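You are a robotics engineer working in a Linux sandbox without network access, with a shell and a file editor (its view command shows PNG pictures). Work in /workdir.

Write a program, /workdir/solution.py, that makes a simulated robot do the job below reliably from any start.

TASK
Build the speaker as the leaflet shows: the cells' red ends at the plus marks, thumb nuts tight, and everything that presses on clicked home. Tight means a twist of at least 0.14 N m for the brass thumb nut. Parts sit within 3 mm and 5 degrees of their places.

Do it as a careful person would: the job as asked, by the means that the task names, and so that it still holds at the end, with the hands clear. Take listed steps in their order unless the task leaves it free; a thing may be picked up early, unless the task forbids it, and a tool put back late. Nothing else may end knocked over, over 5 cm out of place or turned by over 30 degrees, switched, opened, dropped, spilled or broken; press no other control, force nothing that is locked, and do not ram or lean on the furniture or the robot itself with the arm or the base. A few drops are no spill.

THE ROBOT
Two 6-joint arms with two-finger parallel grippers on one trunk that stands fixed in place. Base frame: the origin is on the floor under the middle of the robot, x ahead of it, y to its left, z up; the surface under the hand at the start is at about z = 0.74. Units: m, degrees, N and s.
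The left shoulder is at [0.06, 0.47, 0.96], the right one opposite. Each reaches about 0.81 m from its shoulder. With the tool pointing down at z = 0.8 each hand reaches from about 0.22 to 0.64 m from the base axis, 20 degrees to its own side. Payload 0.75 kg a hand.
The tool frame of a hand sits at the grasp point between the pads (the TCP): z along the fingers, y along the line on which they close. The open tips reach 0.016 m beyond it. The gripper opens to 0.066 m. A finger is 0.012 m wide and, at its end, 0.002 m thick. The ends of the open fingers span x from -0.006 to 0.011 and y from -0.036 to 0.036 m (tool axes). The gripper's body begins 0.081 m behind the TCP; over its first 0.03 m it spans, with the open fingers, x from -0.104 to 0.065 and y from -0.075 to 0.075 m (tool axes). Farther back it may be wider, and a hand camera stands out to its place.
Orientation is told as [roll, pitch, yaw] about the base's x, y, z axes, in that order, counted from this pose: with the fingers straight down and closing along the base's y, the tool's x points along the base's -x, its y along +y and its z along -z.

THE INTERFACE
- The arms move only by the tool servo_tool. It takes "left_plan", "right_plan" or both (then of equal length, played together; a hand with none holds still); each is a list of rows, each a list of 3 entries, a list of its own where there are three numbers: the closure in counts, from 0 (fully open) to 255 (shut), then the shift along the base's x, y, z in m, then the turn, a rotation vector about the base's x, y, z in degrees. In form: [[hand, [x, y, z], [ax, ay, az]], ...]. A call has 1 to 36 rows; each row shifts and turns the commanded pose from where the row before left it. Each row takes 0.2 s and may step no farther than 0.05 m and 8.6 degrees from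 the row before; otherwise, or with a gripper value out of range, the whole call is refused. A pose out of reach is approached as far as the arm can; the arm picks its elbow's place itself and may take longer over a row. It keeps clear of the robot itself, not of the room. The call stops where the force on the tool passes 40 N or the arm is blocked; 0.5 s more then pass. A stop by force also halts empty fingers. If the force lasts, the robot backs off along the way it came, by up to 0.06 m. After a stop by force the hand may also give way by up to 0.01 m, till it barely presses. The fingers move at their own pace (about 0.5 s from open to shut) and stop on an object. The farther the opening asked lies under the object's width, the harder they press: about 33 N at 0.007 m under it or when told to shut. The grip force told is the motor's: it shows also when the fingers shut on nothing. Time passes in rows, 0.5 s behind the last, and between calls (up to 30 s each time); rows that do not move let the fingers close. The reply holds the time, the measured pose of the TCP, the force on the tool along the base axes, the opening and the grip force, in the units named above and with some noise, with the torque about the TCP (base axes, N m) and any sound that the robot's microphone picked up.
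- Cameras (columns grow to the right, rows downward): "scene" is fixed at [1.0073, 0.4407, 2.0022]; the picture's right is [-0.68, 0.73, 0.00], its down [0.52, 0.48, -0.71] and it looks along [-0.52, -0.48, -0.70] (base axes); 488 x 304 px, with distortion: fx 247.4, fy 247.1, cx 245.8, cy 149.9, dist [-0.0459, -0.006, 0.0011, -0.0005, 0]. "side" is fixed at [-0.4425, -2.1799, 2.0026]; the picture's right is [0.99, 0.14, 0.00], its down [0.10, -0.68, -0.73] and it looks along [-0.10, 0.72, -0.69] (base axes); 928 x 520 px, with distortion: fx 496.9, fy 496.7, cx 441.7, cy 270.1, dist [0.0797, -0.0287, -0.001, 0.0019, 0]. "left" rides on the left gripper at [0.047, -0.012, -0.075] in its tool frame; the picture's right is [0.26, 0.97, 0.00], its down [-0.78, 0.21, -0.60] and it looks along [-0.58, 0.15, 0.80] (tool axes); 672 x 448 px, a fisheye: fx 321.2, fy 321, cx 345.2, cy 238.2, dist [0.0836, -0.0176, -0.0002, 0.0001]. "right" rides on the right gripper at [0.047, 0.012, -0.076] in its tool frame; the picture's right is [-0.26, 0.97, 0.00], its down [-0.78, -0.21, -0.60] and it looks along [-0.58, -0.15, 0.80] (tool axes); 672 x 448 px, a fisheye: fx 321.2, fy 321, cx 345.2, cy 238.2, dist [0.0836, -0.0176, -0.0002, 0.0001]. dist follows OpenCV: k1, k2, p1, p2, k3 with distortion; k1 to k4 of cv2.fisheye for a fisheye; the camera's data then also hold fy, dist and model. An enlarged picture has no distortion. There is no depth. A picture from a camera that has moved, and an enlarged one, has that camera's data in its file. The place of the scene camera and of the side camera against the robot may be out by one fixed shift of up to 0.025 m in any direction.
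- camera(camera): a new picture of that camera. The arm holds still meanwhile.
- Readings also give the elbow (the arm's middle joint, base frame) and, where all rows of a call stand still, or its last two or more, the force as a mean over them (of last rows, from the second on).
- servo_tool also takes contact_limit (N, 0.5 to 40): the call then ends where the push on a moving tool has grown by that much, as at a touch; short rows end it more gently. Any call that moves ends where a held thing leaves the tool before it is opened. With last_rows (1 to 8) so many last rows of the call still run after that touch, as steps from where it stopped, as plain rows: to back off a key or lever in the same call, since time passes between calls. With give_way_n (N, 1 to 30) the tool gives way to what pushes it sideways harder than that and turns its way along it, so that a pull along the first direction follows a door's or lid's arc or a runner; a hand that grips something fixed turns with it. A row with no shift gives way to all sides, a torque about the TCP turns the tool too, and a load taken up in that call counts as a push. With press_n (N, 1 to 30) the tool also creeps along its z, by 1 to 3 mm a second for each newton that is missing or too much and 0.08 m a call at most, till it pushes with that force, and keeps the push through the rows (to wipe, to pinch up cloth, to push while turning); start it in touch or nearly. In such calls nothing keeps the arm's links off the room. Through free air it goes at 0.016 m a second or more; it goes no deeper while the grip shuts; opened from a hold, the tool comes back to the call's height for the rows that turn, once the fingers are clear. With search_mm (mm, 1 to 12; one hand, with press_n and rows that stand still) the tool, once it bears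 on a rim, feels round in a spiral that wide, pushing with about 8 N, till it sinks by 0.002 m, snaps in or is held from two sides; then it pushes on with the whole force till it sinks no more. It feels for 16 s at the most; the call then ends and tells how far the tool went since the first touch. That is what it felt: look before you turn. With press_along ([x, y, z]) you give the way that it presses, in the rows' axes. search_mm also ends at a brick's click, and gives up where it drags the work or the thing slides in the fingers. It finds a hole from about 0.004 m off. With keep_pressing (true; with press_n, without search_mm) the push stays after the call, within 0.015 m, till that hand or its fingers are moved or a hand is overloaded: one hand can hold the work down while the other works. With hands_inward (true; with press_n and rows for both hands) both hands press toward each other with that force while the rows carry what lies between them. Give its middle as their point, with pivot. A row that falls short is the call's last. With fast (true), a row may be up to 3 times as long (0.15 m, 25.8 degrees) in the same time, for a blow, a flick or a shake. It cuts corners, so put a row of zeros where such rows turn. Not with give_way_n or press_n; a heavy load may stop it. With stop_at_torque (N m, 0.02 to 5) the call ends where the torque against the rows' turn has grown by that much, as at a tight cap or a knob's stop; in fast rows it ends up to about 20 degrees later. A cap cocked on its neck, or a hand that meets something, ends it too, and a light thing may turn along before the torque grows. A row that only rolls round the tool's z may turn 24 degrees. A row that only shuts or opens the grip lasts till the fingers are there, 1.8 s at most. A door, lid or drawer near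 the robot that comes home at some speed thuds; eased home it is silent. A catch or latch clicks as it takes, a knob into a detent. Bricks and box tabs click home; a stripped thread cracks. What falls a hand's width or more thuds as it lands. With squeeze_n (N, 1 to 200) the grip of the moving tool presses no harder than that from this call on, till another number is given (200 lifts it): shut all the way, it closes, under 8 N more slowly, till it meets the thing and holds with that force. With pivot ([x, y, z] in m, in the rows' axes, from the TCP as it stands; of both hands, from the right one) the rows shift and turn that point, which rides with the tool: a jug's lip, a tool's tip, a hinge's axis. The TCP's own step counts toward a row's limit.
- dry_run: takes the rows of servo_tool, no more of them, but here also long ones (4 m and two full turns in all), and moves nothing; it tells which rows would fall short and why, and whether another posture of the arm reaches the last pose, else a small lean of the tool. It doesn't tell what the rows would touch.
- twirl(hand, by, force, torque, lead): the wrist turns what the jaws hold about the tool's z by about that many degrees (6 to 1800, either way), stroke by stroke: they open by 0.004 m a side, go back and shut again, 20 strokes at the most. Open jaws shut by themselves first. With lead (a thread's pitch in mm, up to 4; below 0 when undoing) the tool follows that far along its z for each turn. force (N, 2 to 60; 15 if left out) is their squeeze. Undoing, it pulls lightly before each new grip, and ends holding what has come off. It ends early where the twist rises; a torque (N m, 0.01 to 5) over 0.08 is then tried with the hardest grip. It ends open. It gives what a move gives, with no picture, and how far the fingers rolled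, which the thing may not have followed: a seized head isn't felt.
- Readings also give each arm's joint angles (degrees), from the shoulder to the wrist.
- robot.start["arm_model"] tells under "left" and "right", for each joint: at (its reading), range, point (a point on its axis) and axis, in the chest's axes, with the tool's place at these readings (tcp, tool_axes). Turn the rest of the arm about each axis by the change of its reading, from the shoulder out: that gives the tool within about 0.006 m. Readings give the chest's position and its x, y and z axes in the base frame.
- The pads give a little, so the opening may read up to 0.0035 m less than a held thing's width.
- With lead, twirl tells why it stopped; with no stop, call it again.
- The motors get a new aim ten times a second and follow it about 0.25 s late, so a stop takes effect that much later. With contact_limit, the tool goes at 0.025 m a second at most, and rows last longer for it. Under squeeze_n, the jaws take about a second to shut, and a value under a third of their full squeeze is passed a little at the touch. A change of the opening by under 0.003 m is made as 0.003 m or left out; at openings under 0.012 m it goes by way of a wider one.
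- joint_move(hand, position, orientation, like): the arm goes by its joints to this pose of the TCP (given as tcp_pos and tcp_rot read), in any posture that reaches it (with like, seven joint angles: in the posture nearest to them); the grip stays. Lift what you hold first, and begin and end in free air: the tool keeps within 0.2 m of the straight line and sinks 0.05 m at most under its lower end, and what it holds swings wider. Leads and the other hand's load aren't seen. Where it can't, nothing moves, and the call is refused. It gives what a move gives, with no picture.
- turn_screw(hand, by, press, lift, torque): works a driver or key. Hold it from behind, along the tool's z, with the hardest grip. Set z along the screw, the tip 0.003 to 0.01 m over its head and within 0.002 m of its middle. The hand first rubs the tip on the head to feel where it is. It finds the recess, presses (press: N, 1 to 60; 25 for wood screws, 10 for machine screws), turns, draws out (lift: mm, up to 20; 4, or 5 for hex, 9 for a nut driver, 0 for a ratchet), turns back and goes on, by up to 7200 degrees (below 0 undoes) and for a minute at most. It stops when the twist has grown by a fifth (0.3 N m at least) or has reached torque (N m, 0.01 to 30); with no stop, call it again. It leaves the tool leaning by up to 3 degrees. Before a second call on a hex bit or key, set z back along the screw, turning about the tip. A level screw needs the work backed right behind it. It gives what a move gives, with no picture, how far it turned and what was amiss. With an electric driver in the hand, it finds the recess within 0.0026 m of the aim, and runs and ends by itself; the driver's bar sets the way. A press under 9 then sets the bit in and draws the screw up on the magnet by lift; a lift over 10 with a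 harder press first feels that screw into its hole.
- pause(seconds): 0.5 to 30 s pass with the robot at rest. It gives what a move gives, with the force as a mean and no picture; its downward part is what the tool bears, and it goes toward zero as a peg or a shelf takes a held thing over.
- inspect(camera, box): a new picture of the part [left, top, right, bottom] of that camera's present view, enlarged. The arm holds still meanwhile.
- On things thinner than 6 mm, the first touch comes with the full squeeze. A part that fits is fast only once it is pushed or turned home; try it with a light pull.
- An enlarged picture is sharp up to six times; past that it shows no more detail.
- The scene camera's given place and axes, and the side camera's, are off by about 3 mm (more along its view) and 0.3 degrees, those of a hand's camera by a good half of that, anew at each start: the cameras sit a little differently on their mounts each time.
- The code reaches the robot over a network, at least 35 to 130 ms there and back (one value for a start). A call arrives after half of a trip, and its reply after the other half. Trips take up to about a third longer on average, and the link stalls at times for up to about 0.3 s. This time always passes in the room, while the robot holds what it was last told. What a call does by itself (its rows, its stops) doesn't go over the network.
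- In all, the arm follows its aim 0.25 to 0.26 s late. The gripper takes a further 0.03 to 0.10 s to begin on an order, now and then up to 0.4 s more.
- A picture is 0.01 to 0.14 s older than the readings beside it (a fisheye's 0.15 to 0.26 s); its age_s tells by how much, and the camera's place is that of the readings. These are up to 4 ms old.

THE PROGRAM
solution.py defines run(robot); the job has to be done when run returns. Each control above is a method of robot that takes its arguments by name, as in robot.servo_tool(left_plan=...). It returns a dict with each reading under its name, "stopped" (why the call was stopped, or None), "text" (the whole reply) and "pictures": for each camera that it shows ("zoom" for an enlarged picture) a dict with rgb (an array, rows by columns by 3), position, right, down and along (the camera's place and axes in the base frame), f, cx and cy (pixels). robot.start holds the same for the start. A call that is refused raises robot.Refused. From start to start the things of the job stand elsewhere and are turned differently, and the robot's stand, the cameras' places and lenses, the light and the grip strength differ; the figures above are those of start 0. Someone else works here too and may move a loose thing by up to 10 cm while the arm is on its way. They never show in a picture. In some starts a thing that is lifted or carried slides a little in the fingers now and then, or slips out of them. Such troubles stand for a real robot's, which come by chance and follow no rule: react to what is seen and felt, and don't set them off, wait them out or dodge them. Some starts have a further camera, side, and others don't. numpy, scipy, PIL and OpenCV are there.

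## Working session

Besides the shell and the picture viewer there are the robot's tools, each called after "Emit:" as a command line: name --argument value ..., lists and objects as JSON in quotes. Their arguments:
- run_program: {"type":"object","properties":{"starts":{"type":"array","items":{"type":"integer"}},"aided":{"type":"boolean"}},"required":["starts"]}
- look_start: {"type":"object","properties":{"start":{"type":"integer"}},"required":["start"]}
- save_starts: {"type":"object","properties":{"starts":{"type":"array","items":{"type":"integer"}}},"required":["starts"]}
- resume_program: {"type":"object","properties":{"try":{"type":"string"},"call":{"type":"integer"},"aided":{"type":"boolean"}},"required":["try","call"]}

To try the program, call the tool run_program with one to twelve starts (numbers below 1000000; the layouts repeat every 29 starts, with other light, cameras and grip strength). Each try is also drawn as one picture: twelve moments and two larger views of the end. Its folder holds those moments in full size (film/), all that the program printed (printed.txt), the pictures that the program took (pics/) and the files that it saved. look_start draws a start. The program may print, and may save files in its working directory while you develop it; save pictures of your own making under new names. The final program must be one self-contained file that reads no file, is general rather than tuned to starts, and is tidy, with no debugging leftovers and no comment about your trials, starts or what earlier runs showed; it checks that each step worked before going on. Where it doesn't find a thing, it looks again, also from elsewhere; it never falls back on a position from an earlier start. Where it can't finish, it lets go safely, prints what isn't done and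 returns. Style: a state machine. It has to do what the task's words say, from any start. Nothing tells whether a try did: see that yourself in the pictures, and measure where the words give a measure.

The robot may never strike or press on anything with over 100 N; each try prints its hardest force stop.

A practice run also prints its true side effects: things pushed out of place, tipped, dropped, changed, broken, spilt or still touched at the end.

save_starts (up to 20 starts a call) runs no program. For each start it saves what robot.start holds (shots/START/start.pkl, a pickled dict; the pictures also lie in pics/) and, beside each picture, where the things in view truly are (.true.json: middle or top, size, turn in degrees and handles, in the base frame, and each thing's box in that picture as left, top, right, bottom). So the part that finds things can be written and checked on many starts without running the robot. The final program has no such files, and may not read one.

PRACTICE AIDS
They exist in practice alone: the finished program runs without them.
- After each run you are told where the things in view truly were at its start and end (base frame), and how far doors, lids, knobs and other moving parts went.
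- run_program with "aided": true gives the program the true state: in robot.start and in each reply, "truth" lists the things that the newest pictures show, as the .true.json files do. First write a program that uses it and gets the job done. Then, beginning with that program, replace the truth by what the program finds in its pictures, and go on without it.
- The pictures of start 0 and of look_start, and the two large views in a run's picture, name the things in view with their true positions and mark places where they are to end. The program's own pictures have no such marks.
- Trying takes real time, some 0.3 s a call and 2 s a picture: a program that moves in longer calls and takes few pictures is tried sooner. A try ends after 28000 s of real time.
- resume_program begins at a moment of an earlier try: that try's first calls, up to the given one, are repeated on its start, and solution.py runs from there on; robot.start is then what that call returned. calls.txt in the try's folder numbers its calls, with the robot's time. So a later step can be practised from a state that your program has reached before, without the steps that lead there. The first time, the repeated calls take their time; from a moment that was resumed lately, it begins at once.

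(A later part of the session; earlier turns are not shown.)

View /tmp/a.png

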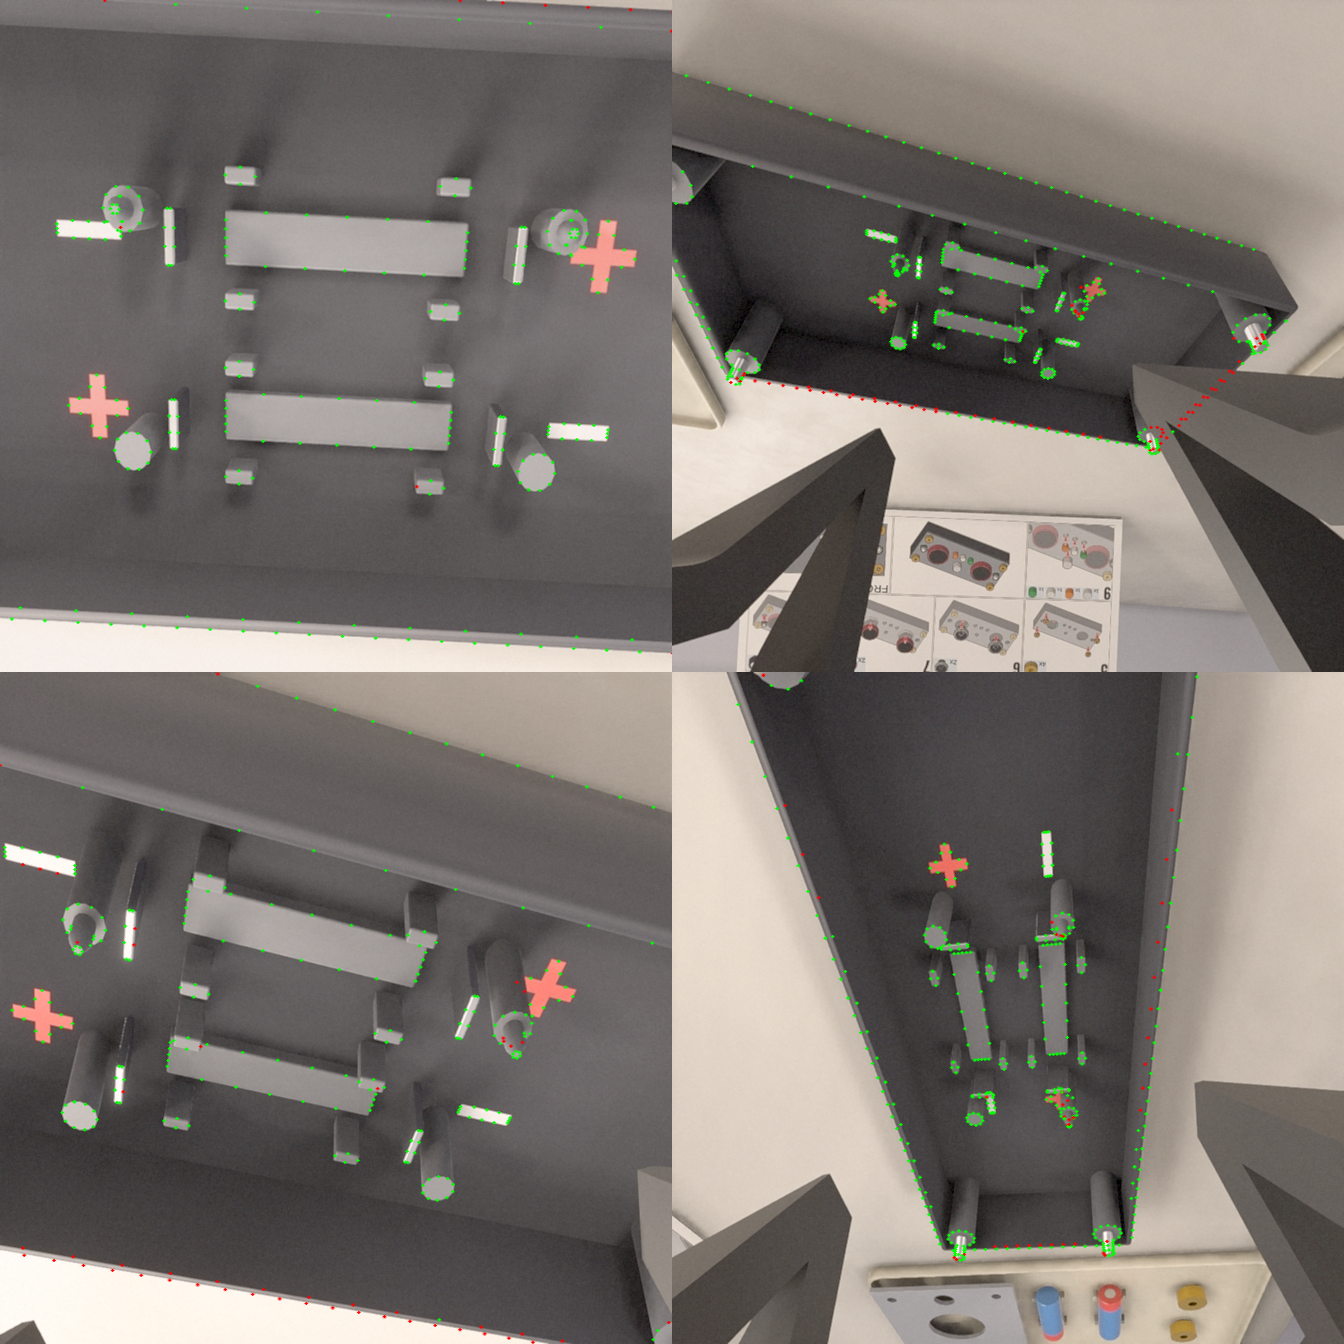

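```bash
cd /workdir && ls && ls dev src runs && cat src/a_geom.py
```

```text
dev
mont.py
pics
runs
shots
solution.py
src
start0
summ.py
summ.txt
dev:
base0.py
fit0.py
fit1.py
fit2.py
fit3.py
fit4.py
geo_shell.py
kin0.py
m1.py
meas.py
plot.py

runs:
002_start1
004_start0
005_start0
006_start2
007_start2
008_start15
008_start19
008_start2
009_start19
010_start19
011_start19
012_start19

src:
a_geom.py
"""Builds the loudspeaker kit with two arms, guided by the hand cameras."""
import cv2
import numpy as np
from scipy.optimize import least_squares
from scipy.spatial.transform import Rotation

MM = 0.001
DEG = np.pi / 180
UP = np.array([0.0, 0.0, 1.0])
TOOL_DOWN = np.diag([-1.0, 1.0, -1.0])


class Trouble(Exception):
    """A step did not work out."""


# ---------------------------------------------------------------- poses

def unit(v):
    v = np.asarray(v, float)
    return v / np.maximum(np.linalg.norm(v, axis=-1, keepdims=True), 1e-12)


def turn(vector):
    return cv2.Rodrigues(np.asarray(vector, float).reshape(3, 1))[0]


def turn_of(matrix):
    return Rotation.from_matrix(matrix[:3, :3]).as_rotvec()


def about_z(angle):
    return turn(UP * angle)


def frame(rotation=None, origin=(0, 0, 0)):
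    pose = np.eye(4)
    if rotation is not None:
        pose[:3, :3] = rotation
    pose[:3, 3] = origin
    return pose


def shift(x=0.0, y=0.0, z=0.0):
    return frame(None, (x, y, z))


def inverse(pose):
    return frame(pose[:3, :3].T, -pose[:3, :3].T @ pose[:3, 3])


def carry(pose, points):
    return np.asarray(points, float) @ pose[:3, :3].T + pose[:3, 3]


def nudge(pose, step):
    """Turns (first three) a pose about its origin and shifts it (last three), in the outer axes."""
    return frame(turn(step[:3]) @ pose[:3, :3], pose[:3, 3] + step[3:])


def gap(pose, other):
    """The step that nudges other onto pose."""
    return np.r_[turn_of(pose[:3, :3] @ other[:3, :3].T), pose[:3, 3] - other[:3, 3]]


def yaw_of(pose):
    return np.arctan2(pose[1, 0] - pose[0, 1], pose[0, 0] + pose[1, 1])


def levelled(pose):
    return frame(about_z(yaw_of(pose)), pose[:3, 3])


def wrap(angle):
    return (angle + np.pi) % (2 * np.pi) - np.pi


def skew(v):
    return np.array([[0, -v[2], v[1]], [v[2], 0, -v[0]], [-v[1], v[0], 0]])
```

```bash
cd /workdir && cat dev/base0.py dev/fit0.py dev/kin0.py dev/geo_shell.py
```

```text
import numpy as np, cv2, pickle, time
from scipy.spatial.transform import Rotation as Rot
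R0 = np.diag([-1.0, 1.0, -1.0])
def rpy2R(rpy): return Rot.from_euler('xyz', rpy, degrees=True).as_matrix() @ R0
def R2rpy(R): return Rot.from_matrix(R @ R0.T).as_euler('xyz', degrees=True)
class B:
    def __init__(s, robot):
        s.r = robot; s.last = robot.start
        s.grip = {'left': 0, 'right': 0}
        s.cmd = {h: s.pose(h) for h in ('left', 'right')}
    def pose(s, h):
        return np.array(s.last[h + '_tcp_pos']), rpy2R(s.last[h + '_tcp_rot'])
    def go(s, h, p, R=None, grip=None, step=0.04, **kw):
        p0, Ra = s.pose(h)
        if R is None: R = Ra
        if grip is not None: s.grip[h] = grip
        d = np.array(p) - p0; rv = Rot.from_matrix(R @ Ra.T).as_rotvec(degrees=True)
        n = int(max(1, np.ceil(np.linalg.norm(d) / step), np.ceil(np.linalg.norm(rv) / 8)))
        rows = [[s.grip[h], (d / n).tolist(), (rv / n).tolist()]] * n
        while rows:
            s.last = s.r.servo_tool(**{h + '_plan': rows[:36]}, **kw); rows = rows[36:]
        print('go', h, np.round(p, 4), np.round(R2rpy(R), 1), '->', s.last[h + '_tcp_pos'], s.last[h + '_tcp_rot'], s.last[h + '_force'], s.last['stopped'], list(s.last['pictures']))
        return s.last
    def view(s, h, target, dist=0.2, az=None, tilt=0.0, off=22.0):
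        """camera at dist from target; line of sight tilt deg from vertical, heading az; target 'off' deg above image centre"""
        sg = 1 if h == 'left' else -1
        target = np.array(target, float)
        if az is None: az = np.degrees(np.arctan2(target[1] - sg * 0.47, target[0] - 0.06))
        camp = np.array([0.047, -0.012 * sg, -0.075])
        al = np.array([-0.58, 0.15 * sg, 0.80]); dn = np.array([-0.78, 0.21 * sg, -0.60])
        pitch = -(tilt - (37 - off))
        R = Rot.from_euler('z', az, degrees=True).as_matrix() @ Rot.from_euler('y', pitch, degrees=True).as_matrix() @ Rot.from_euler('z', -15 * sg, degrees=True).as_matrix() @ R0
        los = R @ (al * np.cos(np.radians(off)) - dn * np.sin(np.radians(off)))
        p = target - dist * los / np.linalg.norm(los) - R @ camp
        s.go(h, p, R)
        s.go(h, p, R)
    def zoom(s, h, target, half):
        sg = 1 if h == 'left' else -1
        p, R = s.pose(h)
        c = p + R @ np.array([0.047, -0.012 * sg, -0.075])
        Rc = np.array([[0.26 * sg, 0.97, 0], [-0.78, 0.21 * sg, -0.60], [-0.58, 0.15 * sg, 0.80]])
        v = Rc @ R.T @ (np.array(target) - c)
        th = np.arctan2(np.hypot(v[0], v[1]), v[2]); td = th * (1 + 0.0836 * th ** 2 - 0.0176 * th ** 4)
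        u = np.array([345.2, 238.2]) + 321.2 * td * v[:2] / np.hypot(v[0], v[1])
        w = 321.2 * half / np.linalg.norm(v)
        box = [max(0, u[0] - w), max(0, u[1] - w), min(672, u[0] + w), min(448, u[1] + w)]
        r = s.r.inspect(camera=h, box=[int(x) for x in box])
        print('zoom', np.round(box), r['text'])
        return r
import sys; sys.path.insert(0,'/workdir/src')
from a_geom import *
import pickle
np.set_printoptions(precision=2,suppress=True,linewidth=200)
def campose(p):
    R=np.array([p['right'],p['down'],p['along']]).T; u,_,v=np.linalg.svd(R); return frame(u@v,p['position'])
def line(a,b,step=4):
    a,b=np.array(a,float),np.array(b,float); n=max(2,int(np.linalg.norm(b-a)/step)); t=(np.arange(n)+.5)/n
    return np.c_[a+t[:,None]*(b-a),np.tile(unit(b-a),(n,1))]
def circle(x,y,z,r,n=24):
    t=np.arange(n)*2*np.pi/n; return np.c_[x+r*np.cos(t),y+r*np.sin(t),np.full(n,z),-np.sin(t),np.cos(t),0*t]
def rect(x,y,z,a,b,step=4):
    c=[(x-a,y-b,z),(x+a,y-b,z),(x+a,y+b,z),(x-a,y+b,z)]; return np.vstack([line(c[i],c[(i+1)%4],step) for i in range(4)])
def pix(p,Q): return Q[:,:2]/Q[:,2:]*p['f']+[p['cx'],p['cy']]
def prj(p,X,E):
    Q=carry(X,E[:,:3]*MM); u=pix(p,Q); t=unit(pix(p,Q+1e-4*E[:,3:6]@X[:3,:3].T)-u); return u,np.c_[t[:,1],-t[:,0]],Q
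def measure(img,u,n,R):
    s=np.arange(-R-1,R+1.01,0.5); t=np.c_[-n[:,1],n[:,0]]
    prof=0
    for k in (-1.5,0,1.5):
        g=(u[:,None]+s[None,:,None]*n[:,None]+k*t[:,None]).astype(np.float32)
        prof=prof+cv2.remap(img,g[...,0],g[...,1],cv2.INTER_LINEAR,borderMode=cv2.BORDER_REPLICATE)/3
    d=np.linalg.norm(prof[:,2:]-prof[:,:-2],axis=2); s=s[1:-1]
    pk=(d[:,1:-1]>=d[:,:-2])&(d[:,1:-1]>d[:,2:])&(d[:,1:-1]>3)
    sc=pk*np.minimum(d[:,1:-1],15)*np.exp(-0.5*(s[1:-1]/(0.6*R))**2)
    i=sc.argmax(1); r=np.arange(len(u)); a,b,c=d[r,i],d[r,i+1],d[r,i+2]
    off=s[i+1]+0.25*(a-c)/np.minimum(a-2*b+c,-1e-6)
    ok=(sc.max(1)>0)&(u>3).all(1)&(u<np.array(img.shape[1::-1])-4).all(1)
    return np.where(ok,off,0),ok
def search(p,X,E,rng=90,rolls=(-6,-4,-2,0,2,4,6)):
    k=4; im=cv2.GaussianBlur(cv2.resize(p['rgb'].astype(np.float32),None,fx=1/k,fy=1/k,interpolation=cv2.INTER_AREA),(0,0),0.8)
    gx,gy=cv2.Sobel(im,-1,1,0)/8,cv2.Sobel(im,-1,0,1)/8
    A=(gx*gx-gy*gy).sum(2);B=2*(gx*gy).sum(2);m=np.hypot(A,B);A/=m+9;B/=m+9
    m=rng//k; pad=200; A=np.pad(A,pad);B=np.pad(B,pad); best=(-1,)
    c=unit(X[:3,3])
    for ro in rolls:
        X1=frame(turn(c*ro*DEG))@X; u,n,_=prj(p,X1,E); v=np.round((u+.5)/k-.5).astype(int)+pad
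        ok=(v>m).all(1)&(v<A.shape[0]-m-1).all(1); S=0
        for (x,y),(a,b) in zip(v[ok],n[ok]): S=S+A[y-m:y+m+1,x-m:x+m+1]*(a*a-b*b)+B[y-m:y+m+1,x-m:x+m+1]*2*a*b
        j=np.unravel_index(S.argmax(),S.shape)
        if S.max()/len(E)>best[0]: best=(S.max()/len(E),X1,np.array([j[1]-m,j[0]-m])*k)
    _,X1,d=best; u0=pix(p,X1[None,:3,3])[0]+d; c1=unit(np.r_[(u0-[p['cx'],p['cy']])/p['f'],1])
    return frame(turn(np.cross(c,c1)))@X1,best[0]
def fit(p,X,E,sched=(16,16,12,12,8,8,5,5,3,3,2)):
    img=cv2.GaussianBlur(p['rgb'].astype(np.float32),(0,0),0.8)
    for R in sched:
        u,n,Q=prj(p,X,E); off,ok=measure(img,u,n,R)
        g=p['f']*np.c_[n/Q[:,2:],-(n*Q[:,:2]).sum(1)/Q[:,2]**2]; J=np.c_[np.cross(Q-X[:3,3],g),g]
        d=np.zeros(6)
        for it in range(4):
            r=off-J@d; w=ok/(1+(r/(R/4))**2)**2
            d=np.linalg.solve(J.T@(J*w[:,None])+np.diag([1e3]*3+[1e5]*3),J.T@(w*off))
        X=nudge(X,d)
    u,n,Q=prj(p,X,E); off,ok=measure(img,u,n,3)
    return X,off,ok,u,n
def draw(p,u,n,off,ok):
    im=p['rgb'][:,:,::-1].copy()
    for a,b,o,k in zip(u,n,off,ok): cv2.circle(im,tuple(np.round(a*16).astype(int)),16,(0,255,0) if k and abs(o)<1 else (0,0,255),-1,cv2.LINE_AA,4)
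    return im
def panel(g):
    L=[rect(0,0,0,130,55,6)]
    for s in (-1,1):
        L+=[circle(s*g['sx'],t*g['sy'],0,g['sr'],12) for t in(-1,1)]+[circle(s*g['tx'],g['ty'],0,g['tr'],16),circle(s*g['dx'],g['dy'],0,g['dr'],36)]
    for k in (-1,0,1):
        L+=[circle(k*g['bx'],g['by'],0,g['br'],12)]
        x=k*g['bx'];a,b=g['lw'],g['lh']
        L+=[line((x-6,g['ly']+s*b,0),(x+6,g['ly']+s*b,0),3) for s in(-1,1)]+[line((x+s*a,g['ly']-1,0),(x+s*a,g['ly']+1,0),3) for s in(-1,1)]
    L+=[circle(0,g['ky'],0,g['kr'],12)]
    return np.vstack(L)
G=dict(sx=117,sy=41,sr=3.6,tx=114,ty=0,tr=7.95,dx=68,dy=0,dr=23.5,bx=24,by=-20,br=6.2,ky=16,kr=6.2,ly=-34.55,lw=9.86,lh=3.3)
if __name__=='__main__':
    out={}
    for s in (2,19,15):
        am,T,log=pickle.load(open(f'/workdir/runs/008_start{s}/log.pkl','rb'))
        t=T['speaker front panel']; W=frame(about_z(t['yaw']*DEG),np.array(t['centre'])+[0,0,.002]); E=panel(G); res=[];ims=[]
        for r,p in log:
            C=campose(p); X,sc=search(p,inverse(C)@W,E); X,off,ok,u,n=fit(p,X,E)
            e=gap(W@inverse(X),C); q=(ok&(abs(off)<1)).mean()
            if s==2: print(round(sc,2),round(q,2),e[:3]/DEG,e[3:]/MM,r['left_joint angles'])
            res.append((r,p,X,q)); ims.append(cv2.resize(draw(p,u,n,off,ok),(336,336),interpolation=cv2.INTER_AREA))
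        out[s]=(am,W,res)
        if s==2: cv2.imwrite('/tmp/a.png',np.vstack([np.hstack(ims[i:i+4]) for i in (0,4,8)]))
    pickle.dump(out,open('/tmp/fit0.pkl','wb'))
def refine_geom(model,G,views,free,iters=5,R=3):
    """views: list of [pic,X]"""
    G=dict(G); imgs=[cv2.GaussianBlur(v[0]['rgb'].astype(np.float32),(0,0),0.8) for v in views]
    for it in range(iters):
        H=np.eye(len(free))*1.0;b=np.zeros(len(free)); keep=[]
        for v,img in zip(views,imgs):
            p,X=v[0],v[1]; eye=inverse(X)[:3,3]/MM
            mk=(lambda g:model(g,eye)) if model.__code__.co_argcount>1 else model
            E=mk(G); u,n,Q=prj(p,X,E); off,ok=measure(img,u,n,R if it<iters-2 else 2)
            g=p['f']*np.c_[n/Q[:,2:],-(n*Q[:,:2]).sum(1)/Q[:,2]**2]; J=np.c_[np.cross(Q-X[:3,3],g),g]
            Jg=np.array([((prj(p,X,mk({**G,k:G[k]+1e-3}))[0]-u)*n).sum(1)/1e-3 for k in free]).T
            w=ok/(1+(off/(1.5 if it<iters-2 else .6))**2)**2; A=J.T@(J*w[:,None])+np.diag([1e2]*3+[1e4]*3);B=J.T@(Jg*w[:,None]);Ai=np.linalg.inv(A);a=J.T@(w*off)
            H+=Jg.T@(Jg*w[:,None])-B.T@Ai@B; b+=Jg.T@(w*off)-B.T@Ai@a; keep.append((Ai,B,a,(ok&(abs(off)<.7)).mean()))
        d=np.linalg.solve(H,b)
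        for k,x in zip(free,d): G[k]+=x
        for v,(Ai,B,a,_) in zip(views,keep): v[1]=nudge(v[1],Ai@(a-B@d))
    print('inl',np.mean([k[3] for k in keep]),{k:round(float(G[k]),2) for k in free})
    return G
from fit0 import *
class Kin:
    def __init__(s,m):
        k=[0,1,3,4,5,6]; s.at=np.array(m['at'])[k]*DEG; s.ax=unit(np.array(m['axis'])[k]); s.pt=np.array(m['point'])[k]+[0,0,.96]
        u,_,v=np.linalg.svd(np.array(m['tool_axes']).T); s.T=frame(u@v,np.array(m['tcp'])+[0,0,.96])
    def fk(s,q):
        A=np.eye(4);ax=[];pt=[]
        for j in range(6):
            ax.append(A[:3,:3]@s.ax[j]);pt.append(carry(A,s.pt[j]));R=turn(s.ax[j]*(q[j]-s.at[j]));A=A@frame(R,s.pt[j]-R@s.pt[j])
        T=A@s.T; ax=np.array(ax); return T,np.r_[ax.T,np.cross(ax,T[:3,3]-np.array(pt)).T]
    def ik(s,T,q):
        for i in range(10):
            A,J=s.fk(q); q=q+np.linalg.solve(J.T@J+1e-9*np.eye(6),J.T@gap(T,A))
        return q
def tool(r,h): return frame(Rotation.from_euler('xyz',r[h+'_tcp_rot'],degrees=True).as_matrix()@TOOL_DOWN,r[h+'_tcp_pos'])
if __name__=='__main__':
  out=pickle.load(open('/tmp/fit1.pkl','rb'))
  for s in (2,19):
    am,W,res=out[s]; K=Kin(am['left']); print(s)
    M=[inverse(tool(r,'left'))@campose(p) for r,p,X,q in res]; M=nudge(M[0],np.mean([gap(m,M[0]) for m in M],0))
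    for r,p,X,q in res:
        qm=np.array(r['left_joint angles'])[[0,1,3,4,5,6]]*DEG
        Tr=campose(p)@inverse(M); qm=K.ik(Tr,qm); Tt=W@inverse(X)@inverse(M); e=gap(Tt,Tr)
        J=K.fk(qm)[1]; tau=J.T@np.r_[r['left_torque'],r['left_force']]
        print(np.round(qm/DEG).astype(int),'dq',(K.ik(Tt,qm)-qm)/DEG,'tcp',np.round(e[3:]/MM,1),'tau',np.round(tau,1))
from fit0 import *
from plot import grid
def poly(c,z,n=2):
    L=[]
    for i in range(len(c)):
        a=np.r_[c[i],z];b=np.r_[c[(i+1)%len(c)],z];t=(np.arange(n)+1)/(n+1);L.append(np.c_[a+t[:,None]*(b-a),np.tile(unit(b-a),(n,1))])
    return np.vstack(L)
def seg(a,b,n):
    a=np.array(a,float);b=np.array(b,float);t=(np.arange(n)+1)/(n+1);return np.c_[a+t[:,None]*(b-a),np.tile(unit(b-a),(n,1))]
def box(x,y,z,a,b,n=2): return poly([(x-a,y-b),(x+a,y-b),(x+a,y+b),(x-a,y+b)],z,n)
def sides(x,y,z0,z1,r,eye,n=4):
    d=np.array(eye[:2])-[x,y];D=np.linalg.norm(d);a=np.arctan2(d[1],d[0]);w=np.arccos(min(r/D,.99))
    return np.vstack([seg((x+r*np.cos(a+s*w),y+r*np.sin(a+s*w),z0),(x+r*np.cos(a+s*w),y+r*np.sin(a+s*w),z1),n) for s in(-1,1)])
def shell(g,eye):
    L=[];I=[];X,Y,H=g['X'],g['Y'],g['H']
    for s in(-1,1):
        z=0 if s*eye[0]>130 else H; L.append(seg((s*X,-Y,z),(s*X,Y,z),16))
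        z=0 if s*eye[1]>55 else H; L.append(seg((-X,s*Y,z),(X,s*Y,z),36))
        I.append(seg((s*(X-g['W']),-30,H),(s*(X-g['W']),30,H),8));I.append(seg((-100,s*(Y-g['W']),H),(100,s*(Y-g['W']),H),16))
        a,b=g['ma'],g['mb'];x,y=s*g['px'],s*g['py']
        I.append(poly(np.array([(a,-b),(a,b),(b,b),(b,a),(-b,a),(-b,b),(-a,b),(-a,-b),(-b,-b),(-b,-a),(b,-a),(b,-b)])+[x,y],g['F'],1))
        I.append(box(-x,y,g['F'],a,b,3)); I.append(box(0,y,g['BH'],g['bx'],g['by'],5))
        for t in(-1,1):
            for cy in('cy1','cy2'): I.append(box(t*g['cx'],s*g[cy],g['CH'],g['ca'],g['cb'],1))
            I.append(box(t*g['kx'],y,g['KH'],g['ka'],g['kb'],2))
            I.append(circle(t*g['qx'],s*g['qy'],g['QH'],g['qr'],10))
            I.append(circle(t*g['sx'],s*g['sy'],g['OH'],g['or_'],12)); L.append(sides(t*g['sx'],s*g['sy'],49,56,g['sr'],eye)); L.append(circle(t*g['sx'],s*g['sy'],g['ST'],g['tr'],8))
        I.append(circle(s*g['qx'],g['qy'],g['PH'],g['pr'],6));I.append(sides(s*g['qx'],g['qy'],g['QH']+1,g['QH']+4,g['pr2'],eye,2))
    return np.vstack(L+I)
GS=dict(X=130,Y=55,H=46,W=3,ma=6.5,mb=1.7,px=54.5,py=17.7,F=5,BH=8.5,bx=25,by=5,cx=21,cy1=29,cy2=6.4,CH=19.5,ca=3,cb=1.5,kx=34.7,KH=23.5,ka=.8,kb=5,qx=42.2,qy=22.2,QH=30.5,qr=3.7,sx=117,sy=41,OH=46,or_=7.5,sr=3,ST=59,tr=2.2,PH=39,pr=1,pr2=2.2)
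if __name__=='__main__':
    import json
    W=frame(about_z(89*DEG),[.371,-.114,.74]); views=[]
    for n in ('003','004','008','009','012','013'):
        f=f'../runs/006_start2/pics/{n}_zoom'; p=json.load(open(f+'.json')); p['rgb']=cv2.imread(f+'.png')[:,:,::-1]
        X=inverse(campose(p))@W
        if n in('004','009','013'): X=views[-1][1]
        else: X,sc=search(p,X,shell(GS,inverse(X)[:3,3]/MM))
        X=fit(p,X,shell(GS,inverse(X)[:3,3]/MM),(10,10,8,8,6,5,4,4,3))[0]; views.append([p,X])
    g=refine_geom(shell,GS,views,[k for k in GS if k not in('X','Y')],12,4)
    ims=[]
    for p,X in views[1:5]:
        u,n,Q=prj(p,X,shell(g,inverse(X)[:3,3]/MM)); off,ok=measure(cv2.GaussianBlur(p['rgb'].astype(np.float32),(0,0),.8),u,n,3); p['rgb']=(255*(p['rgb']/255)**.6).astype(np.uint8); ims.append(draw(p,u,n,off,ok))
    grid(ims,2)
```

View /workdir/start0/pics/000_scene.png

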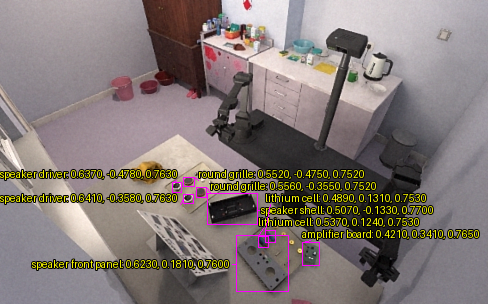

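```bash
cd /workdir && head -60 summ.txt && cat dev/plot.py mont.py && ls runs/006_start2/pics && cat shots/2/pics/000_scene.true.json | head -80
```

```text
start 0 4 scene [1.0073 0.4407 2.0022] (304, 488, 3) 247.4 L [0.4009, 0.5861, 0.9309] R [0.323, -0.3618, 1.0336] [0.0001, 0.0, 0.96] [0.06, 0.47, 0.0] 321.2
    0 amplifier board [0.421, 0.341, 0.765] [0.096, 0.06, 0.027] 20.0 0 [0.752, 0.779]
    0 brass thumb nut [0.425, 0.12, 0.75] [0.022, 0.022, 0.013] 82.0 0 [0.744, 0.757]
    0 brass thumb nut [0.433, 0.178, 0.75] [0.022, 0.022, 0.013] 82.0 0 [0.744, 0.757]
    0 brass thumb nut [0.441, 0.235, 0.75] [0.022, 0.022, 0.013] 82.0 0 [0.744, 0.757]
    0 brass thumb nut [0.449, 0.293, 0.75] [0.022, 0.022, 0.013] 82.0 0 [0.744, 0.757]
    0 lithium cell [0.489, 0.131, 0.753] [0.065, 0.018, 0.018] -98.0 0 [0.744, 0.762]
    0 lithium cell [0.537, 0.124, 0.753] [0.065, 0.018, 0.018] -98.0 0 [0.744, 0.762]
    0 round grille [0.552, -0.475, 0.752] [0.06, 0.058, 0.016] 88.0 0 [0.744, 0.76]
    0 round grille [0.556, -0.355, 0.752] [0.06, 0.058, 0.016] 88.0 0 [0.744, 0.76]
    0 speaker driver [0.637, -0.478, 0.763] [0.052, 0.052, 0.039] -92.0 0 [0.744, 0.783]
    0 speaker driver [0.641, -0.358, 0.763] [0.052, 0.052, 0.039] -92.0 0 [0.744, 0.783]
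    0 speaker front panel [0.623, 0.181, 0.76] [0.26, 0.11, 0.004] -98.0 0 [0.758, 0.762]
    0 speaker shell [0.507, -0.133, 0.77] [0.26, 0.11, 0.06] 150.0 0 [0.74, 0.8]
    0 tweeter [0.468, -0.361, 0.755] [0.021, 0.021, 0.022] 117.0 0 [0.744, 0.765]
    0 tweeter [0.485, -0.483, 0.755] [0.021, 0.021, 0.022] 88.0 0 [0.744, 0.765]
    0 volume knob [0.487, -0.413, 0.753] [0.023, 0.023, 0.018] 88.0 0 [0.744, 0.762]
start 1 4 scene [ 0.7295 -1.4841  2.2434] (304, 488, 3) 256.9 L [0.3478, 0.0557, 1.0099] R [0.3797, -0.3162, 1.0024] [0.0, 0.0, 0.96] [0.06, 0.47, 0.0] 321.2
    1 amplifier board [0.43, 0.38, 0.77] [0.096, 0.06, 0.027] -130.0 0 [0.757, 0.784]
    1 brass thumb nut [0.408, 0.243, 0.75] [0.022, 0.022, 0.013] 85.0 0 [0.744, 0.757]
    1 brass thumb nut [0.413, 0.301, 0.75] [0.022, 0.022, 0.013] 85.0 0 [0.744, 0.757]
    1 brass thumb nut [0.423, 0.417, 0.75] [0.022, 0.022, 0.013] 85.0 0 [0.744, 0.757]
    1 green button cap [0.425, -0.37, 0.751] [0.015, 0.015, 0.014] 93.0 0 [0.744, 0.758]
    1 lithium cell [0.472, 0.257, 0.753] [0.065, 0.018, 0.018] -95.0 0 [0.744, 0.762]
    1 lithium cell [0.519, 0.253, 0.753] [0.065, 0.018, 0.018] -95.0 0 [0.744, 0.762]
    1 round grille [0.539, -0.249, 0.752] [0.06, 0.058, 0.016] 93.0 0 [0.744, 0.76]
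    1 round grille [0.545, -0.369, 0.752] [0.06, 0.058, 0.016] 93.0 0 [0.744, 0.76]
    1 speaker driver [0.624, -0.245, 0.763] [0.052, 0.052, 0.039] -87.0 0 [0.744, 0.783]
    1 speaker driver [0.63, -0.365, 0.763] [0.052, 0.052, 0.039] -87.0 0 [0.744, 0.783]
    1 speaker front panel [0.603, 0.314, 0.76] [0.26, 0.11, 0.004] -95.0 0 [0.758, 0.762]
    1 speaker shell [0.516, -0.007, 0.77] [0.26, 0.11, 0.06] -175.0 0 [0.74, 0.8]
    1 tweeter [0.431, -0.224, 0.755] [0.021, 0.021, 0.022] -82.0 0 [0.744, 0.765]
    1 tweeter [0.479, -0.383, 0.755] [0.021, 0.021, 0.022] 93.0 0 [0.744, 0.765]
    1 volume knob [0.475, -0.313, 0.753] [0.023, 0.023, 0.018] 93.0 0 [0.744, 0.762]
start 2 4 scene [0.8335 0.5535 1.8375] (304, 488, 3) 234.9 L [0.4996, 0.469, 0.9839] R [0.3075, -0.406, 0.991] [-0.0001, 0.0001, 0.9601] [0.06, 0.47, 0.0] 321.2
    2 amplifier board [0.31, 0.345, 0.768] [0.096, 0.06, 0.027] 3.0 5 [0.751, 0.785]
    2 green button cap [0.273, -0.474, 0.751] [0.015, 0.015, 0.014] 88.0 0 [0.744, 0.758]
    2 lithium cell [0.325, 0.16, 0.753] [0.065, 0.018, 0.018] -89.0 0 [0.744, 0.762]
    2 lithium cell [0.373, 0.16, 0.753] [0.065, 0.018, 0.018] -89.0 0 [0.744, 0.762]
    2 orange button cap [0.274, -0.419, 0.751] [0.015, 0.015, 0.014] 88.0 0 [0.744, 0.758]
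    2 pink towel [0.56, 0.531, 0.757] [[0.489, 0.617, 0.744], [0.503, 0.39, 0.743], [0.693, 0.463, 0.745], [0.545, 0.638, 0.743]] 0.801 [[0.584, 0.545, 0.743], [0.489, 0.617, 0.744], [0.503, 0.39, 0.743], [0.693, 0.463, 0.745]] 0.43
    2 round grille [0.392, -0.483, 0.752] [0.06, 0.058, 0.016] 88.0 0 [0.744, 0.76]
    2 round grille [0.396, -0.363, 0.752] [0.06, 0.058, 0.016] 88.0 0 [0.744, 0.76]
    2 speaker driver [0.477, -0.485, 0.763] [0.052, 0.052, 0.039] -92.0 0 [0.744, 0.783]
    2 speaker driver [0.481, -0.365, 0.763] [0.052, 0.052, 0.039] -92.0 0 [0.744, 0.783]
    2 speaker front panel [0.45, 0.229, 0.76] [0.26, 0.11, 0.004] -89.0 0 [0.758, 0.762]
    2 speaker shell [0.371, -0.114, 0.77] [0.26, 0.11, 0.06] 89.0 0 [0.74, 0.8]
    2 tweeter [0.293, -0.317, 0.755] [0.021, 0.021, 0.022] -60.0 0 [0.744, 0.765]
    2 tweeter [0.325, -0.491, 0.755] [0.021, 0.021, 0.022] 88.0 0 [0.744, 0.765]
    2 volume knob [0.327, -0.421, 0.753] [0.023, 0.023, 0.018] 88.0 0 [0.744, 0.762]
    2 white button cap [0.326, -0.384, 0.751] [0.015, 0.015, 0.014] 147.0 0 [0.744, 0.758]
start 3 4 scene [ 0.5944 -1.9637  1.8294] (304, 488, 3) 248.7 L [0.3355, 0.1079, 0.9982] R [0.3941, -0.2245, 0.9939] [0.0001, -0.0, 0.9601] [0.06, 0.47, 0.0] 321.2
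    3 amplifier board [0.43, 0.394, 0.766] [0.096, 0.06, 0.027] -81.0 18 [0.744, 0.788]
    3 brass thumb nut [0.369, 0.229, 0.75] [0.022, 0.022, 0.013] 88.0 0 [0.744, 0.757]
    3 brass thumb nut [0.371, 0.287, 0.75] [0.022, 0.022, 0.013] 88.0 0 [0.744, 0.757]
    3 brass thumb nut [0.373, 0.345, 0.75] [0.022, 0.022, 0.013] 88.0 0 [0.744, 0.757]
    3 brass thumb nut [0.376, 0.403, 0.75] [0.022, 0.022, 0.013] 88.0 0 [0.744, 0.757]
    3 lithium cell [0.431, 0.246, 0.753] [0.065, 0.018, 0.018] -92.0 0 [0.744, 0.762]
    3 lithium cell [0.479, 0.244, 0.753] [0.065, 0.018, 0.018] -92.0 0 [0.744, 0.762]
    3 round grille [0.493, -0.385, 0.752] [0.06, 0.058, 0.016] 86.0 0 [0.744, 0.76]
import numpy as np,cv2
COL=[(0,0,220),(0,150,0),(220,0,0),(0,150,200),(200,0,200),(150,150,0),(0,0,0)]
def plot(series,title='',w=420,h=260,dots=True,lines=True):
    im=np.full((h,w,3),255,np.uint8); X=np.concatenate([np.asarray(s[0],float) for s in series]);Y=np.concatenate([np.asarray(s[1],float) for s in series])
    x0,x1,y0,y1=X.min(),X.max()+1e-9,Y.min(),Y.max()+1e-9
    f=lambda x,y:(int(40+(x-x0)/(x1-x0)*(w-50)),int(h-20-(y-y0)/(y1-y0)*(h-40)))
    for t in np.linspace(0,1,5):
        y=y0+t*(y1-y0);x=x0+t*(x1-x0);cv2.line(im,f(x0,y),f(x1,y),(225,)*3);cv2.line(im,f(x,y0),f(x,y1),(225,)*3)
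        cv2.putText(im,'%.3g'%y,(0,f(x0,y)[1]+4),0,.35,(0,0,0));cv2.putText(im,'%.3g'%x,(f(x,y0)[0]-15,h-5),0,.35,(0,0,0))
    for s,c in zip(series,COL*3):
        p=[f(a,b) for a,b in zip(s[0],s[1])]
        if lines: cv2.polylines(im,[np.array(p)],False,c,1,cv2.LINE_AA)
        if dots:
            for a in p: cv2.circle(im,a,2,c,-1)
    cv2.putText(im,title,(45,13),0,.45,(0,0,0));return im
def grid(ims,cols,out='/tmp/a.png'):
    ims=list(ims);h=max(i.shape[0] for i in ims);w=max(i.shape[1] for i in ims);M=np.zeros((-(-len(ims)//cols)*h,cols*w,3),np.uint8)
    for k,i in enumerate(ims): M[k//cols*h:k//cols*h+i.shape[0],k%cols*w:k%cols*w+i.shape[1]]=i
    cv2.imwrite(out,M)
import sys,cv2,numpy as np
# mont.py out cols scale rot files...
out,cols,sc,rot=sys.argv[1],int(sys.argv[2]),float(sys.argv[3]),int(sys.argv[4])
ims=[]
for f in sys.argv[5:]:
    im=cv2.imread(f)
    if im is None: continue
    if rot: im=im[::-1,::-1].copy()
    im=cv2.resize(im,None,fx=sc,fy=sc,interpolation=cv2.INTER_AREA if sc<1 else cv2.INTER_CUBIC)
    cv2.putText(im,f.split('/')[-1][:-4],(3,14),0,0.45,(0,255,255),1)
    ims.append(im)
h=max(i.shape[0] for i in ims);w=max(i.shape[1] for i in ims)
rows=(len(ims)+cols-1)//cols
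M=np.zeros((rows*h,cols*w,3),np.uint8)
for k,i in enumerate(ims): M[k//cols*h:k//cols*h+i.shape[0],k%cols*w:k%cols*w+i.shape[1]]=i
cv2.imwrite(out,M)
000_left.json
000_left.png
000_right.json
000_right.png
000_scene.json
000_scene.png
000_side.json
000_side.png
003_zoom.json
003_zoom.png
004_zoom.json
004_zoom.png
008_zoom.json
008_zoom.png
009_zoom.json
009_zoom.png
012_zoom.json
012_zoom.png
013_zoom.json
013_zoom.png
017_zoom.json
017_zoom.png
020_zoom.json
020_zoom.png
025_zoom.json
025_zoom.png
028_zoom.json
028_zoom.png
032_zoom.json
032_zoom.png
035_zoom.json
035_zoom.png
{"time_s": 0.0, "things": [{"name": "speaker shell", "centre": [0.371, -0.114, 0.77], "size": [0.26, 0.11, 0.06], "yaw": 89.0, "tilt": 0, "foot_top_z": [0.74, 0.8], "box": [208, 168, 252, 212]}, {"name": "amplifier board", "centre": [0.31, 0.345, 0.768], "size": [0.096, 0.06, 0.027], "yaw": 3.0, "tilt": 5, "foot_top_z": [0.751, 0.785], "box": [290, 232, 307, 249]}, {"name": "speaker front panel", "centre": [0.45, 0.229, 0.76], "size": [0.26, 0.11, 0.004], "yaw": -89.0, "tilt": 0, "foot_top_z": [0.758, 0.762], "box": [234, 217, 287, 273]}, {"name": "speaker driver", "centre": [0.481, -0.365, 0.763], "size": [0.052, 0.052, 0.039], "yaw": -92.0, "tilt": 0, "foot_top_z": [0.744, 0.783], "box": [185, 167, 194, 176]}, {"name": "speaker driver", "centre": [0.477, -0.485, 0.763], "size": [0.052, 0.052, 0.039], "yaw": -92.0, "tilt": 0, "foot_top_z": [0.744, 0.783], "box": [176, 156, 185, 164]}, {"name": "lithium cell", "centre": [0.373, 0.16, 0.753], "size": [0.065, 0.018, 0.018], "yaw": -89.0, "tilt": 0, "foot_top_z": [0.744, 0.762], "box": [257, 218, 269, 230]}, {"name": "lithium cell", "centre": [0.325, 0.16, 0.753], "size": [0.065, 0.018, 0.018], "yaw": -89.0, "tilt": 0, "foot_top_z": [0.744, 0.762],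 "box": [264, 213, 275, 224]}, {"name": "round grille", "centre": [0.396, -0.363, 0.752], "size": [0.06, 0.058, 0.016], "yaw": 88.0, "tilt": 0, "foot_top_z": [0.744, 0.76], "box": [197, 163, 207, 172]}, {"name": "tweeter", "centre": [0.293, -0.317, 0.755], "size": [0.021, 0.021, 0.022], "yaw": -60.0, "tilt": 0, "foot_top_z": [0.744, 0.765]}, {"name": "round grille", "centre": [0.392, -0.483, 0.752], "size": [0.06, 0.058, 0.016], "yaw": 88.0, "tilt": 0, "foot_top_z": [0.744, 0.76], "box": [187, 153, 197, 161]}, {"name": "tweeter", "centre": [0.325, -0.491, 0.755], "size": [0.021, 0.021, 0.022], "yaw": 88.0, "tilt": 0, "foot_top_z": [0.744, 0.765]}, {"name": "volume knob", "centre": [0.327, -0.421, 0.753], "size": [0.023, 0.023, 0.018], "yaw": 88.0, "tilt": 0, "foot_top_z": [0.744, 0.762]}, {"name": "green button cap", "centre": [0.273, -0.474, 0.751], "size": [0.015, 0.015, 0.014], "yaw": 88.0, "tilt": 0, "foot_top_z": [0.744, 0.758]}, {"name": "white button cap", "centre": [0.326, -0.384, 0.751], "size": [0.015, 0.015, 0.014], "yaw": 147.0, "tilt": 0, "foot_top_z": [0.744, 0.758]}, {"name": "orange button cap", "centre": [0.274, -0.419, 0.751], "size": [0.015, 0.015, 0.014], "yaw": 88.0, "tilt": 0, "foot_top_z": [0.744, 0.758]}, {"name": "pink towel", "centre": [0.56, 0.531, 0.757], "corners": [[0.489, 0.617, 0.744], [0.503, 0.39, 0.743], [0.693, 0.463, 0.745], [0.545, 0.638, 0.743]], "top_z": 0.801, "own_corners": [[0.584, 0.545, 0.743], [0.489, 0.617, 0.744], [0.503, 0.39, 0.743], [0.693, 0.463, 0.745]], "lies_open": 0.43, "box": [257, 281, 322, 321]}]}
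```

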